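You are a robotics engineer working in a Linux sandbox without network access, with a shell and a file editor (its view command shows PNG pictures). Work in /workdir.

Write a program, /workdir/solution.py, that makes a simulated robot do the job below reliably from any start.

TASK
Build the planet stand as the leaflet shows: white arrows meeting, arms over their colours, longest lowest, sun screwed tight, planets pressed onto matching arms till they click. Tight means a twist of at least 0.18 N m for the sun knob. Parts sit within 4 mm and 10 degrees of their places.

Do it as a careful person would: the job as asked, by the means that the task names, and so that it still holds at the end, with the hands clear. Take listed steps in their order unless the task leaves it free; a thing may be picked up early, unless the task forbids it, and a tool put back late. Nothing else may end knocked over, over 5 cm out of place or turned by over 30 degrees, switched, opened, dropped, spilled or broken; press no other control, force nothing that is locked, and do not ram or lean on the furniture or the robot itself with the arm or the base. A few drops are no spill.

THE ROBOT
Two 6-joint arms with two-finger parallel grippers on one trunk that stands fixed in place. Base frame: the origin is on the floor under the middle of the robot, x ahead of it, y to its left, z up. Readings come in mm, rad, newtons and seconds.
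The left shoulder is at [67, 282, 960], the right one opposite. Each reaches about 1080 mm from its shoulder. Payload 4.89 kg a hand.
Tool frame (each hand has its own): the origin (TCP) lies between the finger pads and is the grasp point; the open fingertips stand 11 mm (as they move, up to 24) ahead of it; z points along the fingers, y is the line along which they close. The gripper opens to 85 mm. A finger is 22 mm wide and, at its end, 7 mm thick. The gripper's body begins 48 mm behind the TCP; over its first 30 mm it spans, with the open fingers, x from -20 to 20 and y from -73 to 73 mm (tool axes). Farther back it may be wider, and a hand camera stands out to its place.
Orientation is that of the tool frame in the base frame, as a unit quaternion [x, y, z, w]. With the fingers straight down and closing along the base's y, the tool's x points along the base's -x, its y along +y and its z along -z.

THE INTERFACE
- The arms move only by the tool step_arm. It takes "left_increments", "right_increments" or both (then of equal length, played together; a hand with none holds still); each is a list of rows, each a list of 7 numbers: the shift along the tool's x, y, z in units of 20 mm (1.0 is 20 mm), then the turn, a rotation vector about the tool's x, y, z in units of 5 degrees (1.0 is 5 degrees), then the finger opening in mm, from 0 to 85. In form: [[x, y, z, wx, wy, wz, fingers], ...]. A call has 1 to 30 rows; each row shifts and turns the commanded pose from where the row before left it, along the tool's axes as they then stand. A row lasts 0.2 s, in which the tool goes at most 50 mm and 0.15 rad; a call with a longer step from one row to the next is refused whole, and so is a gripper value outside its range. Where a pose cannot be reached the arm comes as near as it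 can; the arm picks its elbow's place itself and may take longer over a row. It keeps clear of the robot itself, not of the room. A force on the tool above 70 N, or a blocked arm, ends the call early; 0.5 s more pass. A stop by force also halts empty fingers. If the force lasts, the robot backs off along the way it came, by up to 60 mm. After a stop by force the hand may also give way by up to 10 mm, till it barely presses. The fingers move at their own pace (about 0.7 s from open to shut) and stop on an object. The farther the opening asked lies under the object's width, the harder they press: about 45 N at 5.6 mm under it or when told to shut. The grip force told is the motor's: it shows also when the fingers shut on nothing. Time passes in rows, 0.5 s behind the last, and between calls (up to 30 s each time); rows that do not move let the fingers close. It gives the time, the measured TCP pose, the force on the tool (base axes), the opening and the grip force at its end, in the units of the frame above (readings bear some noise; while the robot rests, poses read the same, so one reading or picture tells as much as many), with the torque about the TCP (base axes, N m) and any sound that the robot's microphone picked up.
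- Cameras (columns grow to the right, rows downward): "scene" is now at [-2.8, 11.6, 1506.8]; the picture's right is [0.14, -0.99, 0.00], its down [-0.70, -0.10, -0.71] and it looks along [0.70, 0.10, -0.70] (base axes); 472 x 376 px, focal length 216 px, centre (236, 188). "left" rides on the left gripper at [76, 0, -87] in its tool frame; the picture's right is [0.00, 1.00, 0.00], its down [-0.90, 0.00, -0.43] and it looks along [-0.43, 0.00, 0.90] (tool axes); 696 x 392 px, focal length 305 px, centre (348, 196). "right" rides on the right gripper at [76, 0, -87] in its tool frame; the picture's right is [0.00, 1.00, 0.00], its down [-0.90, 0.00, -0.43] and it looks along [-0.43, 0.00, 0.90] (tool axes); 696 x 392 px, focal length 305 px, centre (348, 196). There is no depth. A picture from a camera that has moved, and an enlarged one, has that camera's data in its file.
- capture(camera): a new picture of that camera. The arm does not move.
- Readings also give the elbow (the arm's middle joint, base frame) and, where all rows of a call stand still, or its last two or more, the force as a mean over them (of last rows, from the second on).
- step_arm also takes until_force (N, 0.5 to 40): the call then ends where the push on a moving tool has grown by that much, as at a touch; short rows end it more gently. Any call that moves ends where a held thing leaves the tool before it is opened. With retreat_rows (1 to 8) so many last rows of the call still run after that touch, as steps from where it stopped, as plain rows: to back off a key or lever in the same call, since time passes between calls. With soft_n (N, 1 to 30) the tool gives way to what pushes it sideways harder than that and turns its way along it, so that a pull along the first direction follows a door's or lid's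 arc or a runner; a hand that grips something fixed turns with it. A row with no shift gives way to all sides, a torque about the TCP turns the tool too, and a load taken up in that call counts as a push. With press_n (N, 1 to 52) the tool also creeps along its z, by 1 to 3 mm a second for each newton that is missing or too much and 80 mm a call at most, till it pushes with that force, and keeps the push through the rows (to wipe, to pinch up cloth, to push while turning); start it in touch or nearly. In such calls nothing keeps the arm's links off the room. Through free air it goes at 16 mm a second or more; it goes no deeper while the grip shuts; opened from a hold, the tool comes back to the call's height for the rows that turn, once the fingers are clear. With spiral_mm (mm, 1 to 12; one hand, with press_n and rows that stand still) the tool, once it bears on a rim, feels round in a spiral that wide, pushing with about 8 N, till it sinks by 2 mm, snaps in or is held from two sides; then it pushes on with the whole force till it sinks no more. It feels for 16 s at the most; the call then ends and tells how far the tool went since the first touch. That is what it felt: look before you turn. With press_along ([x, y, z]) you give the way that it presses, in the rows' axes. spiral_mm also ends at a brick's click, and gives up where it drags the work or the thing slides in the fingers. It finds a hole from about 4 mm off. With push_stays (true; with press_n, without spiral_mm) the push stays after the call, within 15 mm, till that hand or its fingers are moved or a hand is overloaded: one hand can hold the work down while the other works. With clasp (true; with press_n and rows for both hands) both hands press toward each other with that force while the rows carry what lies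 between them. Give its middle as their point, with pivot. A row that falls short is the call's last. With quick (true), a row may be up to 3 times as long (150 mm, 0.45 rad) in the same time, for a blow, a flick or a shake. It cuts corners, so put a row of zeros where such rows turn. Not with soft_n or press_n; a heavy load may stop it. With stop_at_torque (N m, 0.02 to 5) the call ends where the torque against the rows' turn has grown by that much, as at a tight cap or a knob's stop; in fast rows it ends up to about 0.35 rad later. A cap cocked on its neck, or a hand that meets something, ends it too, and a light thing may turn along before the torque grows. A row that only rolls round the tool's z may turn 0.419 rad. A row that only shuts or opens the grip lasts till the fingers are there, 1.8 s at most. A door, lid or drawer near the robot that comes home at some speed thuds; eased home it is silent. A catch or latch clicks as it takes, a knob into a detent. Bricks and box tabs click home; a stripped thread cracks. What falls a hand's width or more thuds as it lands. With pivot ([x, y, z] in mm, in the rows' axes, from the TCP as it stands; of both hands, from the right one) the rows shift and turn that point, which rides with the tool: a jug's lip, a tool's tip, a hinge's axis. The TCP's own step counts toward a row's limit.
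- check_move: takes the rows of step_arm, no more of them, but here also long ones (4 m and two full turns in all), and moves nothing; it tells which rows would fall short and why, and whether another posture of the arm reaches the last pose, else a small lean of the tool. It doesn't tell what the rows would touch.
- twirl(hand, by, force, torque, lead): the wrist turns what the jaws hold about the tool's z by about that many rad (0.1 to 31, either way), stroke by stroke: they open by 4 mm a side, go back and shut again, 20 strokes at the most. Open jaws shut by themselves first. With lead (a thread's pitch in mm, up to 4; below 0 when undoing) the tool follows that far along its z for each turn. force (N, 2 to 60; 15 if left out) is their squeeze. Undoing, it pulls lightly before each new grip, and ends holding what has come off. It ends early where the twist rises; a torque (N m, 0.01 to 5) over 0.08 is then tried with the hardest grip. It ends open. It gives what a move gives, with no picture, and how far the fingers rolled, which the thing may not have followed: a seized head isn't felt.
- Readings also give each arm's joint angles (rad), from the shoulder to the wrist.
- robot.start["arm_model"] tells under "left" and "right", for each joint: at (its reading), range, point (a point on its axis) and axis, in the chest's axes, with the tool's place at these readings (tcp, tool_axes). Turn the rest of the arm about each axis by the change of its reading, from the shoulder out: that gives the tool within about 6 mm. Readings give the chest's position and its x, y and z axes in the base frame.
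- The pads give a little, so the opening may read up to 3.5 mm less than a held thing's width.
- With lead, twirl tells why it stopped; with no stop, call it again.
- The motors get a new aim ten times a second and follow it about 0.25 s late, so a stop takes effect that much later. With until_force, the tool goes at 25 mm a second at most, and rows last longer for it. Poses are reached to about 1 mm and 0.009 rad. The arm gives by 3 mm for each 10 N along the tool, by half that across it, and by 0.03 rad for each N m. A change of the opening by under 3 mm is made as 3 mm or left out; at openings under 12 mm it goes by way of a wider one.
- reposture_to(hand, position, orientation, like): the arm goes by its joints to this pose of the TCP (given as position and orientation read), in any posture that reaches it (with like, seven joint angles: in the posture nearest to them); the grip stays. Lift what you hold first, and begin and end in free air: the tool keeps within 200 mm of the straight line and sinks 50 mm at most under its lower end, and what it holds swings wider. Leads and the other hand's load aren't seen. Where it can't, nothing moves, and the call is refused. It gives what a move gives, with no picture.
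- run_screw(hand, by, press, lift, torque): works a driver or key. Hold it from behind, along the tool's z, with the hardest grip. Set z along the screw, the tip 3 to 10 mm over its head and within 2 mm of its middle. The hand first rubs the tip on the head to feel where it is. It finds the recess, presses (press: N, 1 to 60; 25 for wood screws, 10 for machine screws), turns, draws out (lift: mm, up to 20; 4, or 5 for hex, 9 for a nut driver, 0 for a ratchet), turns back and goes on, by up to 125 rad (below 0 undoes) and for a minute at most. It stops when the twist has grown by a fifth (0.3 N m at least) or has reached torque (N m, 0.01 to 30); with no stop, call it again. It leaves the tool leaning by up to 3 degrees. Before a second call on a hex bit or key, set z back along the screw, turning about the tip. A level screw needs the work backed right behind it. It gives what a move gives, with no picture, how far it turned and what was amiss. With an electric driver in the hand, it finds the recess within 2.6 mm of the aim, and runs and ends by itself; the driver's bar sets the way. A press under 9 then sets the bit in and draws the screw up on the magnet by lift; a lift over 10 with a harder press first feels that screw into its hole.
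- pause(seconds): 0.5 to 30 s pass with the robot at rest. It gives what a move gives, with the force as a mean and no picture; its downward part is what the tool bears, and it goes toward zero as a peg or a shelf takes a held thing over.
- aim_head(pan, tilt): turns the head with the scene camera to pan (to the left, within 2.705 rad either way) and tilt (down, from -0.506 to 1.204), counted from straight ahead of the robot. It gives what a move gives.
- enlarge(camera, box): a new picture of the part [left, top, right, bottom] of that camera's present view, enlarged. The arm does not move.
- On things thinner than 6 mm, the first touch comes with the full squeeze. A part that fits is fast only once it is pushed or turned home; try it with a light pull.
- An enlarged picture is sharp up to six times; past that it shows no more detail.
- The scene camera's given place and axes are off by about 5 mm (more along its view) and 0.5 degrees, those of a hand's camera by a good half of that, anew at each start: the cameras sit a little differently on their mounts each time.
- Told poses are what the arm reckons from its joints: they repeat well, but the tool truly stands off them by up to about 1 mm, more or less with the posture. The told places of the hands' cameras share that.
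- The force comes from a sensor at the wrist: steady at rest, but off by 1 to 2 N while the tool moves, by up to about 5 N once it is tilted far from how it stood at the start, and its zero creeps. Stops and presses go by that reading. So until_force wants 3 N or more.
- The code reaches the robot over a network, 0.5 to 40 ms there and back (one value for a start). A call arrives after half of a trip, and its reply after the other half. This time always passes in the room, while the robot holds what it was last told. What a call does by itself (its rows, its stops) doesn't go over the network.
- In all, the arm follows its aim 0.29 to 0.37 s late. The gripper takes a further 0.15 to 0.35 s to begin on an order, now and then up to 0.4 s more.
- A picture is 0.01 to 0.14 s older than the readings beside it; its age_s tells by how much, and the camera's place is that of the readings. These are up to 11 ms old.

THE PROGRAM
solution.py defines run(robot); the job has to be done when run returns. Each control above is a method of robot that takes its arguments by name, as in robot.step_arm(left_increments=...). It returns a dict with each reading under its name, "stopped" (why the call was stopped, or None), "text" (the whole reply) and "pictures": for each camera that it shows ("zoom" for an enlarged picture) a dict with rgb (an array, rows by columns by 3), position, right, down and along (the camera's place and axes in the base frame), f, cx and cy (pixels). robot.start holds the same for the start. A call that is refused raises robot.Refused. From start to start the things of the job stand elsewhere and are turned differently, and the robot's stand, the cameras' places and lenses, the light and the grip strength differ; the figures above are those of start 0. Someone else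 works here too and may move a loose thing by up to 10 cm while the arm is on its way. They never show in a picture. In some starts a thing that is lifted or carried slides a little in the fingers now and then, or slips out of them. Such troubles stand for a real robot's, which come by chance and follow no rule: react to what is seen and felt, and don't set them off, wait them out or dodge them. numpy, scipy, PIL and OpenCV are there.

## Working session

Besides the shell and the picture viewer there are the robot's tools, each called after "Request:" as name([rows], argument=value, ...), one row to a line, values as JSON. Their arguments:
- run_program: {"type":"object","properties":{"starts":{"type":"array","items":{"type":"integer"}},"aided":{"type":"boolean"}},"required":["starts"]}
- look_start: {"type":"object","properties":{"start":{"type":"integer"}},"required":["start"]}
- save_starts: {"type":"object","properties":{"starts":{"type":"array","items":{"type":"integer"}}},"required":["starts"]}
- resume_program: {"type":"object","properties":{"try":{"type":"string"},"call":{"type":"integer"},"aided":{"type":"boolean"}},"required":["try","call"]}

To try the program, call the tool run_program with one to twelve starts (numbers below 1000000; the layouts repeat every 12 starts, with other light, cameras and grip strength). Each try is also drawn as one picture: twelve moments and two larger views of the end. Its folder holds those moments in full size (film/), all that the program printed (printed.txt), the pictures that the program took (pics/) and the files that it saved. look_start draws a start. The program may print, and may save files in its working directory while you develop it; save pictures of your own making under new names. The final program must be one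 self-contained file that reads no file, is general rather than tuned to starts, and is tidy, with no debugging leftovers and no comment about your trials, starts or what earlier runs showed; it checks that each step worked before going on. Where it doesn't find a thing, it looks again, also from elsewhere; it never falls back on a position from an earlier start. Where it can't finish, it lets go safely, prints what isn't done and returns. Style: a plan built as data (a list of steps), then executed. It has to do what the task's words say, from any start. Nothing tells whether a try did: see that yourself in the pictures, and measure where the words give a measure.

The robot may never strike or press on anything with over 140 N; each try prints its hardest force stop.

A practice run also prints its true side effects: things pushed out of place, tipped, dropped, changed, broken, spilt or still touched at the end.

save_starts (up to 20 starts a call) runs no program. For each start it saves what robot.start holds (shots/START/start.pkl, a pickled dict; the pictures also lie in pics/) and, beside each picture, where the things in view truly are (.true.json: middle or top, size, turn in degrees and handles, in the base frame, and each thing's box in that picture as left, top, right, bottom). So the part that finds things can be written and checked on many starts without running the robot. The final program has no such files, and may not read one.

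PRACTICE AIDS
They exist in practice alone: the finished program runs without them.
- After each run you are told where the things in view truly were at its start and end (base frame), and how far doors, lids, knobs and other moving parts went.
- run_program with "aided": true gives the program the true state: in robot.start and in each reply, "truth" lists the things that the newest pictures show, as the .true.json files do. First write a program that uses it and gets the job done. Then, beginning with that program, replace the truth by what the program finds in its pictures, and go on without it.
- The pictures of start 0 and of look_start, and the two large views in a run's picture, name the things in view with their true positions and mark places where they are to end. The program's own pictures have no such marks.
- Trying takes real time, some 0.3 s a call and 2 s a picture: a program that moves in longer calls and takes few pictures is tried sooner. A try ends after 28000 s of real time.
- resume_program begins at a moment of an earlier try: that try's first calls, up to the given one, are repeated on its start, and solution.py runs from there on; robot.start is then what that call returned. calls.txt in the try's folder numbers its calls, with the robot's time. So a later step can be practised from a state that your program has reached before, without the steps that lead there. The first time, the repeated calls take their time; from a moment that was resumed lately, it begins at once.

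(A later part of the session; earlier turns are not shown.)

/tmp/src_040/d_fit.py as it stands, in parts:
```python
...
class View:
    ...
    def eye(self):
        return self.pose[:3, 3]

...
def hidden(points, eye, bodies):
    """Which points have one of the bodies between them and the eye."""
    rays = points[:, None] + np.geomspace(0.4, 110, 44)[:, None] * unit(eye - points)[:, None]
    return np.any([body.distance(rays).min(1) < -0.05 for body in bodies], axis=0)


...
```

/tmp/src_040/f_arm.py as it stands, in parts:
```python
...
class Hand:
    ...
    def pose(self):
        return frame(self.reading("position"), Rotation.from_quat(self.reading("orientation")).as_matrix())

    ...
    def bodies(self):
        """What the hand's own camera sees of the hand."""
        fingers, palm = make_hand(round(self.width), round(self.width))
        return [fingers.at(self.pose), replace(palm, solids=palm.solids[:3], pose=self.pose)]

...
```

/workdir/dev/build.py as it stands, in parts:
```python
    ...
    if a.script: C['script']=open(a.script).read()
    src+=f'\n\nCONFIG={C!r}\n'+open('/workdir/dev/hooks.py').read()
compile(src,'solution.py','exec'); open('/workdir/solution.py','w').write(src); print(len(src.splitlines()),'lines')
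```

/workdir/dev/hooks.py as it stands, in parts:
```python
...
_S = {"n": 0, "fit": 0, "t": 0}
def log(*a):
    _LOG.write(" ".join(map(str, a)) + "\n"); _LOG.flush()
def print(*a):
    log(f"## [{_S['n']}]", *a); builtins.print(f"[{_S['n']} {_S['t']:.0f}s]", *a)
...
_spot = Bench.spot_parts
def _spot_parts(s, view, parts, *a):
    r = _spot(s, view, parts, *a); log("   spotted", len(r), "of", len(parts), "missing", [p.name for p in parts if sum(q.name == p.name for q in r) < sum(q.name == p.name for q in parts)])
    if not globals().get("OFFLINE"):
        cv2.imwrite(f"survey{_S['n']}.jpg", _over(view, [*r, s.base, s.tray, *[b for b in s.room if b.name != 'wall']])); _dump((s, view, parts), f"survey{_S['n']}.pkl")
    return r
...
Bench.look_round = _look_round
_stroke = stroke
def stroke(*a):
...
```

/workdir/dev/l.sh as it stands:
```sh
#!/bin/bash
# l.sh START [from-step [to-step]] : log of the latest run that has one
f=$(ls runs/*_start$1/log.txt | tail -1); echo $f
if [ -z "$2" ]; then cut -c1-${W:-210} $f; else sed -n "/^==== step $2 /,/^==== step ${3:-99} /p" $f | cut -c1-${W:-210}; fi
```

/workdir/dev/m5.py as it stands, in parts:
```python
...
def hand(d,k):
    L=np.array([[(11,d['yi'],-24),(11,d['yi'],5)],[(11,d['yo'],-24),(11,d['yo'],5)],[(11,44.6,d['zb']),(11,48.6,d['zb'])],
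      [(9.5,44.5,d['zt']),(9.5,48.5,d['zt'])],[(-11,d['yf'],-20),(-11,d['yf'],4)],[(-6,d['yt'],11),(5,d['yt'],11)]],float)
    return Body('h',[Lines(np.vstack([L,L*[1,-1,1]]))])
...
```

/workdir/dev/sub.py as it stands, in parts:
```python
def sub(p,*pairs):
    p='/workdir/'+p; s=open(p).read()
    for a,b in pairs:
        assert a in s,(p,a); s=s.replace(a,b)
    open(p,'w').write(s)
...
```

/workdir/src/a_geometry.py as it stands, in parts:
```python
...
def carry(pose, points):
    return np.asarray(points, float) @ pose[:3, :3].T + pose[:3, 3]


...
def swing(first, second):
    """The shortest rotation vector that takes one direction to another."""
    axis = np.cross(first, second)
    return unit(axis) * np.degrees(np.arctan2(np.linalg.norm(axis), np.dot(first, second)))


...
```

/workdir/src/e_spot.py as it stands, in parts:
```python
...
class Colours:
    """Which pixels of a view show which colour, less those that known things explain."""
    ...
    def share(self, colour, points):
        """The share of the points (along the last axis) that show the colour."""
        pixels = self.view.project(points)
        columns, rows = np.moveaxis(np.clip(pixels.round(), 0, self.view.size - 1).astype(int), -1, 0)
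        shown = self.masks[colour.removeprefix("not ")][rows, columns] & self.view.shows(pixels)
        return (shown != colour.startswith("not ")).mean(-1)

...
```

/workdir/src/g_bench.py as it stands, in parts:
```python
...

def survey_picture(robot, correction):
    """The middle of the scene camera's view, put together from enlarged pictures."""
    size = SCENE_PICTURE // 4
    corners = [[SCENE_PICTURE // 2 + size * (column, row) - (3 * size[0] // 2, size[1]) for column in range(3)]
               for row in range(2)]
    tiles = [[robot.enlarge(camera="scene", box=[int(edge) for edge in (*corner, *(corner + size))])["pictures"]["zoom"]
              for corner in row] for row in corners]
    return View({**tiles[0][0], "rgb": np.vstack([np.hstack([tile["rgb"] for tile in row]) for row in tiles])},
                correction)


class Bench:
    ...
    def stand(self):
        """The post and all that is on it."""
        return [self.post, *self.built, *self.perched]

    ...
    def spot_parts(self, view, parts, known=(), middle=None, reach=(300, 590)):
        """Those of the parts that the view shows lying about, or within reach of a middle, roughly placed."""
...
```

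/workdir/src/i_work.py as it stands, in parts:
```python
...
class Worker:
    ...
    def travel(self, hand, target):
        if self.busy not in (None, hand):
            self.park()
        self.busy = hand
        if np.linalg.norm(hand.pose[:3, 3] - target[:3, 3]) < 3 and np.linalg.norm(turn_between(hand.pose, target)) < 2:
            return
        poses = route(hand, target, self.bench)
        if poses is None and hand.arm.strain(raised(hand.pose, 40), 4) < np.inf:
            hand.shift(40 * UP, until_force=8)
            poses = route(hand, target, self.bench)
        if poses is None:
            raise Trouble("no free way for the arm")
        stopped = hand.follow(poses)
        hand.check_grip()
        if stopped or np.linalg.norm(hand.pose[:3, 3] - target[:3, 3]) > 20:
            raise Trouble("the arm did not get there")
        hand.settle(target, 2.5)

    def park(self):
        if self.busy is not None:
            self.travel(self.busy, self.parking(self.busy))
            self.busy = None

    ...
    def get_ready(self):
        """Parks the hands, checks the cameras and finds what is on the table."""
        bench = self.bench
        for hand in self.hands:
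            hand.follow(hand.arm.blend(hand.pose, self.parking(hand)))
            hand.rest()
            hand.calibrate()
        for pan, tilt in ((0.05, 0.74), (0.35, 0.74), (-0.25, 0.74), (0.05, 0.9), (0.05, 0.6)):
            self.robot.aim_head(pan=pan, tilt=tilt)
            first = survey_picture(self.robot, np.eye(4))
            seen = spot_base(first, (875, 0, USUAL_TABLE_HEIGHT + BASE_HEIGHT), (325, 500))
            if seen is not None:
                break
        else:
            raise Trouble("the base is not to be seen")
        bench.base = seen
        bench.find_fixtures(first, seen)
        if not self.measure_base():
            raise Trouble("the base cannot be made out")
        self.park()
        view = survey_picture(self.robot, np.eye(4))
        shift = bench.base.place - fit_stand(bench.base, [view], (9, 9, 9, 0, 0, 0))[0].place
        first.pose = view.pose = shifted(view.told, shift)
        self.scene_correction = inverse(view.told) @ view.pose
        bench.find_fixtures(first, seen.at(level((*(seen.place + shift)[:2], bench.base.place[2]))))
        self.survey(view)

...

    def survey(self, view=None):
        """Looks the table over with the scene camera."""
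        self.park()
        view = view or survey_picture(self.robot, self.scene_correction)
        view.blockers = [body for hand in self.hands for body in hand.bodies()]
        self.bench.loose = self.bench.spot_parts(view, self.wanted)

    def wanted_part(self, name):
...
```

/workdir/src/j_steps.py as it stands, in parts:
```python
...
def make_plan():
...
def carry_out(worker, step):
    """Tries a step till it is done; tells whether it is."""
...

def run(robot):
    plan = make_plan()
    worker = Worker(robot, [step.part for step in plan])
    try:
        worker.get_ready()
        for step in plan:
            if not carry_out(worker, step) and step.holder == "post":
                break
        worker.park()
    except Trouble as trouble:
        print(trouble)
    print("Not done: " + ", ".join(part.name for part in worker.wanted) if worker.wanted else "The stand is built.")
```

```bash
cd /workdir && W=200 dev/l.sh 73 | grep -v "inspect\|spot_base\|measure_base\|get_clear\|settle" | head -90
```

```text
runs/042_start73/log.txt
==== step 9 grey arm call 313 time 0
314 485s l travel<park<survey n=20  400.1 410.4 1086.6 F 0.5 -0.4 -0.2 T 0.05 0.05 0.01 w 10.1 0.1  
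   spotted 8 of 8 missing []
321 491s l travel<go_and_look<locate n=17  834.9 424.5 857.1 F 0.3 -0.8 -0.1 T 0.09 0.03 0.02 w 10.1 0.1  
323 494s l rest<grip<go_and_look<locate n=1  836.6 427.8 856.2 F 0.4 -0.1 -0.4 T -0.01 0.03 0.01 w 85.0 0.0  
   fit1 look_round tray q=0.86 at [819.51  35.3  748.5 ] d [ 0.07 -0.27 -0.  ] rot [0.   0.   0.15] tilt 0.0 yaw 90.0
   spotted 0 of 0 missing []
   fit2 locate grey arm q=0.17 at [824.39 410.41 753.5 ] d [-2.55  2.34 -0.  ] rot [0.   0.   2.19] tilt 0.0 yaw 44.2
326 498s l travel<go_and_look<locate n=9  843.0 433.9 855.9 F 0.7 0.0 -0.2 T -0.03 0.06 0.0 w 85.0 0.0  
   fit3 look_round tray q=0.69 at [821.15  34.96 748.5 ] d [ 1.64 -0.33 -0.  ] rot [-0.   -0.    0.06] tilt 0.0 yaw 90.1
   spotted 0 of 0 missing []
   fit4 locate grey arm q=0.24 at [830.41 427.08 777.63] d [ 3.47 19.02 24.13] rot [-15.71  21.63   1.77] tilt 26.7 yaw 44.6
329 503s l travel<park<survey n=17  399.4 410.2 1089.1 F 0.3 -0.4 -0.5 T 0.05 0.03 0.01 w 85.0 0.0  
   spotted 8 of 8 missing []
336 510s r travel<go_and_look<locate n=21  848.0 -58.2 853.2 F -0.4 0.1 -0.5 T -0.01 -0.06 -0.02 w 85.3 0.0  
   fit5 look_round tray q=0.53 at [821.17  34.97 748.5 ] d [0.02 0.   0.  ] rot [-0.   -0.   -0.04] tilt 0.0 yaw 90.0
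   spotted 0 of 0 missing []
   fit6 locate grey arm q=0.31 at [810.97 -61.27 777.52] d [-4.35 -2.9  24.01] rot [ 0.   -0.   -0.42] tilt 0.0 yaw 83.6
340 518s r travel<go_and_look<locate n=11  820.2 -62.0 900.9 F 0.3 0.9 -0.8 T -0.13 0.07 -0.03 w 85.3 0.0  
   fit7 look_round tray q=0.80 at [820.04  34.97 748.5 ] d [-1.13 -0.   -0.  ] rot [ 0.    0.   -0.39] tilt 0.0 yaw 89.6
   spotted 0 of 0 missing []
   fit8 locate grey arm q=0.34 at [808.87 -60.43 777.5 ] d [-13.95   0.44  24.  ] rot [ 0.   -0.    0.51] tilt 0.0 yaw 72.5
343 527s r travel<go_and_look<locate n=23  854.1 -87.4 846.7 F 0.0 -1.0 -0.7 T 0.17 0.02 -0.03 w 85.3 0.0  
   fit9 look_round tray q=0.74 at [820.64  34.96 748.5 ] d [ 0.6 -0.  -0. ] rot [ 0.   -0.   -0.23] tilt 0.0 yaw 89.4
   spotted 0 of 0 missing []
   fit10 locate grey arm q=0.37 at [815.73 -54.87 762.26] d [4.16 0.99 8.76] rot [90.79 12.05  7.12] tilt 91.5 yaw 12.1
346 536s r travel<park<travel n=25  398.2 -407.8 1089.1 F -0.1 0.4 0.3 T -0.07 0.02 -0.03 w 85.3 0.1  
348 542s l travel<go_and_look<search_round n=19  803.8 66.7 960.4 F -0.3 0.0 -0.3 T -0.03 -0.06 0.01 w 85.3 0.1  
   spotted 1 of 1 missing []
350 547s l travel<park<travel n=19  399.3 410.5 1084.2 F 0.6 -0.5 -0.5 T 0.06 0.06 0.0 w 85.0 0.0  
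352 553s r travel<go_and_look<locate n=20  827.2 -43.6 884.5 F 0.0 0.1 -0.8 T -0.02 -0.01 -0.02 w 85.3 0.0  
   fit11 look_round tray q=0.59 at [821.24  34.97 748.5 ] d [ 0.6  0.  -0. ] rot [ 0.   -0.    0.44] tilt 0.0 yaw 89.8
   spotted 0 of 0 missing []
   fit12 locate grey arm q=0.39 at [838.83 -12.13 777.5 ] d [-1.81 -0.85 -3.  ] rot [ 0.   -0.    2.21] tilt 0.0 yaw -120.8
355 562s r travel<go_and_look<locate n=15  815.7 -60.3 880.3 F 0.6 -0.4 0.0 T 0.06 0.11 0.01 w 85.3 0.1  
   fit13 look_round tray q=0.70 at [819.    34.97 748.5 ] d [-2.25  0.01 -0.  ] rot [-0.    0.    0.01] tilt 0.0 yaw 89.8
   spotted 0 of 0 missing []
   fit14 locate grey arm q=0.46 at [844.16 -13.63 790.5 ] d [-6.48 -1.09  9.99] rot [-72.94 -74.85   7.7 ] tilt 104.4 yaw -129.2
358 572s r travel<go_and_look<locate n=22  845.0 -51.6 879.7 F 0.0 -0.9 -0.7 T 0.14 0.03 -0.05 w 85.3 0.1  
   fit15 look_round tray q=0.83 at [821.11  34.96 748.5 ] d [ 2.11 -0.01 -0.  ] rot [-0.   -0.   -0.06] tilt 0.0 yaw 89.8
   spotted 0 of 0 missing []
   fit16 locate grey arm q=0.37 at [837.5  -15.19 780.5 ] d [-0.64 -0.15  0.  ] rot [ 0.   -0.01  3.25] tilt 0.0 yaw -119.8
   grasp grey arm inf None None 0.0s
   grasp grey arm inf None None 0.3s
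   grasp grey arm inf None None 0.7s
   grasp grey arm inf None None 0.3s
   grasp grey arm inf None None 0.6s
   grasp grey arm inf None None 0.3s
   grasp grey arm inf None None 0.6s
## [360] grey arm: the grey arm cannot be grasped where it lies
363 590s r travel<park<travel n=27  401.3 -411.3 1089.5 F 0.1 -0.1 -0.7 T 0.03 0.03 -0.04 w 85.3 0.0  
368 600s l travel<park<travel n=19  399.5 410.1 1085.2 F 0.8 -0.2 0.1 T 0.01 0.08 0.0 w 85.0 0.0  
370 605s r travel<go_and_look<locate n=20  825.3 -54.1 879.1 F 0.5 -1.4 -1.5 T 0.23 0.12 -0.04 w 85.3 0.1  
   fit19 look_round tray q=0.58 at [820.92  34.04 748.5 ] d [-0.19 -0.93 -0.  ] rot [-0.   0.   0.1] tilt 0.0 yaw 89.9
   spotted 0 of 0 missing []
   fit20 locate grey arm q=0.36 at [848.15  -5.85 780.5 ] d [1.5  2.78 0.  ] rot [-0.   -0.   -2.46] tilt 0.0 yaw -125.5
373 614s r travel<go_and_look<locate n=17  818.0 -53.2 878.8 F 0.0 -0.4 0.0 T 0.05 0.02 -0.03 w 85.3 0.1  
   fit21 look_round tray q=0.73 at [820.11  31.77 748.5 ] d [-0.81 -2.27 -0.  ] rot [-0.   -0.    0.26] tilt 0.0 yaw 90.1
   spotted 0 of 0 missing []
   fit22 locate grey arm q=0.36 at [838.09 -12.17 780.5 ] d [-1.07 -1.04 -0.  ] rot [ 0.   -0.   -0.77] tilt 0.0 yaw -117.8
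376 626s r travel<go_and_look<locate n=30  797.7 -58.2 874.4 F -0.4 -0.5 -0.2 T 0.08 -0.01 -0.03 w 85.3 0.1  
377 627s r travel<go_and_look<locate n=3  795.6 -58.6 873.3 F -0.9 -0.6 0.3 T 0.06 -0.06 -0.07 w 85.3 0.0  
   fit23 look_round tray q=0.45 at [821.27  31.77 748.5 ] d [ 1.16  0.   -0.  ] rot [-0.    0.   -0.18] tilt 0.0 yaw 90.0
   spotted 0 of 0 missing []
   fit24 locate grey arm q=0.44 at [841.48 -15.48 790.74] d [-5.18  0.66 10.24] rot [49.12 54.42  2.73] tilt 73.3 yaw -130.9
380 636s r travel<park<survey n=20  400.8 -411.5 1086.6 F -0.2 0.6 -0.3 T -0.09 -0.02 -0.04 w 85.3 0.1  
   spotted 8 of 8 missing []
388 644s r travel<go_and_look<locate n=21  831.2 -43.8 880.5 F 0.1 -0.1 -0.8 T 0.01 0.01 -0.03 w 85.3 0.0  
   fit25 look_round tray q=0.52 at [821.26  31.77 748.5 ] d [-0.02  0.   -0.  ] rot [ 0.   -0.    0.05] tilt 0.0 yaw 90.0
   spotted 0 of 0 missing []
   fit26 locate grey arm q=0.89 at [809.79 -59.03 774.88] d [ 12.27 -12.05  21.37] rot [12.11 -7.76 12.53] tilt 14.4 yaw 54.3
   grasp grey arm 4.16 left (26, 0) 0.7s
391 653s r travel<park<travel n=21  399.4 -409.0 1088.6 F 0.8 0.0 0.0 T 0.0 0.14 -0.04 w 85.3 0.0  
392 659s l travel<close_in<take_hold n=24  803.7 -67.4 836.5 F -0.3 0.1 -1.3 T 0.03 -0.12 -0.05 w 38.5 0.0  
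   fit27 close_in grey arm q=0.93 at [809.94 -57.85 774.97] d [0.15 1.18 0.1 ] rot [-0.57 -0.02 -0.13] tilt 13.9 yaw 54.3
397 663s l close_in<take_hold n=4 {'until_force': 5} 805.0 -65.5 795.2 F -0.9 0.4 -1.3 T -0.01 -0.2 -0.11 w 38.5 0.0  
398 664s l rest<grip<take_hold<pick_up n=1  805.0 -65.5 795.4 F -1.1 0.5 -1.0 T -0.02 -0.19 -0.11 w 27.7 35.8  
399 666s l shift<pick_up n=5  805.1 -65.8 835.4 F -0.7 -0.1 -2.1 T 0.05 -0.16 -0.11 w 27.7 35.9  
   fit28 check_hold grey arm q=0.87 at [809.42 -57.27 815.02] d [-0.24  0.58  0.02] rot [ 0.04  0.16 -0.52] tilt 13.8 yaw 53.7
402 674s l travel<line_up n=30  815.1 -24.7 912.7 F -0.4 -0.3 -1.5 T 0.03 -0.11 -0.02 w 27.7 35.8  
403 681s l travel<line_up n=30  827.7 26.8 930.3 F 0.8 -0.6 -1.1 T 0.07 0.09 -0.03 w 27.7 36.0  
404 685s l travel<line_up n=19  835.1 60.4 941.4 F 0.8 -0.6 -1.0 T 0.08 0.09 -0.04 w 27.7 36.2  
406 686s l travel<line_up n=3  885.2 60.8 939.7 F 0.8 0.0 -0.7 T 0.01 0.09 -0.05 w 27.7 35.4  
   fit29 line_up post q=0.88 at [859.63  35.01 773.58] d [-1.04  0.24  1.07] rot [-0. -0.  0.] tilt 0.0 yaw 89.9
408 688s l travel<line_up n=2  859.2 39.2 941.7 F 1.0 0.4 -0.8 T -0.01 0.14 -0.06 w 27.7 36.0  
   fit30 check_hold grey arm q=0.79 at [859.14  35.04 920.07] d [-0.37 -0.04  0.42] rot [ 0.16 -0.01 -0.13] tilt 0.2 yaw -90.6
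414 693s l rest<feel<slide_on n=3  859.6 38.9 929.8 F 0.7 -0.4 -0.1 T 0.11 0.09 -0.04 w 27.7 35.7  
415 695s l shift<slide_to n=8 {'until_force': 6} 859.4 39.2 893.0 F 1.3 0.3 0.9 T 0.0 0.13 -0.04 w 27.7 36.1 stopped in row 8 (left hand): FORCE 
   slid grey arm [ 0.06 -0.04 -0.67]
```

```bash
cd /workdir && cat > /tmp/p5.py <<'EOF'
import sys; sys.path.insert(0,'/workdir/dev')
from sub import *
sub('src/i_work.py',
('''    def survey(self, view=None):
        """Looks the table over with the scene camera."""
        self.park()
        view = view or survey_picture(self.robot, self.scene_correction)
        view.blockers = [body for hand in self.hands for body in hand.bodies()]
        self.bench.loose = self.bench.spot_parts(view, self.wanted)
''','''    def overview(self):
        """The table as the scene camera sees it with the hands parked."""
        self.park()
        blockers = [body for hand in self.hands for body in hand.bodies()]
        return survey_picture(self.robot, self.scene_correction, blockers)

    def survey(self, view=None):
        self.bench.loose = self.bench.spot_parts(view or self.overview(), self.wanted)
'''),
('''            first = survey_picture(self.robot, np.eye(4))
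''','''            first = self.overview()
'''),
('''        self.park()
        view = survey_picture(self.robot, np.eye(4))
''','''        view = self.overview()
'''))
sub('src/g_bench.py',
('def survey_picture(robot, correction):','def survey_picture(robot, correction, blockers):'),
('''for row in tiles])},
                correction)''','''for row in tiles])},
                correction, blockers)'''))
sub('src/j_steps.py',
('''def run(robot):''','''def is_gone(planet, colours, stand):
    """Whether a view that would show the planet at its place does not."""
    ball = planet.solids[0]
    points = carry(planet.pose, 0.5 * ball.skin)
    points = points[~hidden(points, colours.view.eye, [body for body in stand if body is not planet])]
    return len(points) > 20 and colours.share(ball.colour, points) < 0.25


def review(worker, plan):
    """Looks the stand over; gives the steps of any planets that have come off again."""
    bench = worker.bench
    colours, undone = Colours(worker.overview(), tray=bench.tray), []
    for step, built in product(plan, list(bench.built)):
        if step.put is press_on and built.name == step.part.name and is_gone(built, colours, bench.stand()):
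            bench.built.remove(built)
            worker.wanted.append(step.part)
            undone.append(step)
    return undone


def run(robot):'''),
('''                break
        worker.park()
''','''                break
        for step in review(worker, plan):
            carry_out(worker, step)
        worker.park()
'''))
sub('dev/hooks.py',
('''    r = _spot(s, view, parts, *a); log(''','''    r = _spot(s, view, parts, *a)
    if not parts: return r
    log('''),
('''_stroke = stroke''','''_gone = is_gone
def is_gone(planet, colours, stand):
    p = carry(planet.pose, 0.5 * planet.solids[0].skin); p = p[~hidden(p, colours.view.eye, [b for b in stand if b is not planet])]
    r = _gone(planet, colours, stand); log("   review", planet.name, len(p), len(p) and round(float(colours.share(planet.solids[0].colour, p)), 2), r)
    cv2.imwrite("review.jpg", colours.view.rgb[:, :, ::-1].astype(np.uint8)); return r
_rolled = fit_rolled
def fit_rolled(part, share, view, others):
    _S["depth"] = 1
    try: r = _rolled(part, share, view, others)
    finally: _S["depth"] = 0
    if r[0] is not part: log("   ROLLED", part.name, round(share, 2), round(r[1], 2), swing(part.pose[:3, 2], r[0].pose[:3, 2]))
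    return r
_stroke = stroke'''))
EOF
python3 /tmp/p5.py; awk 'length>120{print FILENAME": "FNR": "length": "$0}' src/*.py; sed -n '/def get_ready/,/def measure_base/p' src/i_work.py; python3 - <<'EOF'
import sys; sys.path.insert(0,'dev')
from ld import *
for s in make_plan()[12:]: print(s.part.name,len(s.part.solids[0].skin))
EOF
python3 dev/build.py --drops 0.1; rm -rf /tmp/src_043; cp -r src /tmp/src_043
```

```text
    def get_ready(self):
        """Parks the hands, checks the cameras and finds what is on the table."""
        bench = self.bench
        for hand in self.hands:
            hand.follow(hand.arm.blend(hand.pose, self.parking(hand)))
            hand.rest()
            hand.calibrate()
        for pan, tilt in ((0.05, 0.74), (0.35, 0.74), (-0.25, 0.74), (0.05, 0.9), (0.05, 0.6)):
            self.robot.aim_head(pan=pan, tilt=tilt)
            first = self.overview()
            seen = spot_base(first, (875, 0, USUAL_TABLE_HEIGHT + BASE_HEIGHT), (325, 500))
            if seen is not None:
                break
        else:
            raise Trouble("the base is not to be seen")
        bench.base = seen
        bench.find_fixtures(first, seen)
        if not self.measure_base():
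            raise Trouble("the base cannot be made out")
        view = self.overview()
        shift = bench.base.place - fit_stand(bench.base, [view], (9, 9, 9, 0, 0, 0))[0].place
        first.pose = view.pose = shifted(view.told, shift)
        self.scene_correction = inverse(view.told) @ view.pose
        bench.find_fixtures(first, seen.at(level((*(seen.place + shift)[:2], bench.base.place[2]))))
        self.survey(view)

    def measure_base(self):
orange planet 141
green planet 123
grey planet 115
red planet 118
blue planet 134
2317 lines
```

```bash
cd /workdir && ls && wc -l src/*.py solution.py && head -c 600 solution.py
```

```text
dev
mont.py
pics
runs
shots
solution.py
src
start0
v
   103 src/a_geometry.py
   161 src/b_shapes.py
   152 src/c_parts.py
   157 src/d_fit.py
    97 src/e_spot.py
   239 src/f_arm.py
   210 src/g_bench.py
   362 src/h_plan.py
   355 src/i_work.py
   331 src/j_steps.py
  2317 solution.py
  4484 total
"""Builds the planet stand: dial, five arms with spacers, sun knob, five planets.

Lengths are in mm, forces in N, angles in degrees.  A frame is a 4x4 matrix.
"""
from collections import Counter
from collections.abc import Callable
from contextlib import suppress
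from dataclasses import dataclass, field, replace
from functools import cached_property, lru_cache
from itertools import product

import cv2
import numpy as np
from scipy.ndimage import gaussian_filter1d
from scipy.spatial.transform import Rotation

# --------------------------------------------------------------------------
# Frames
```

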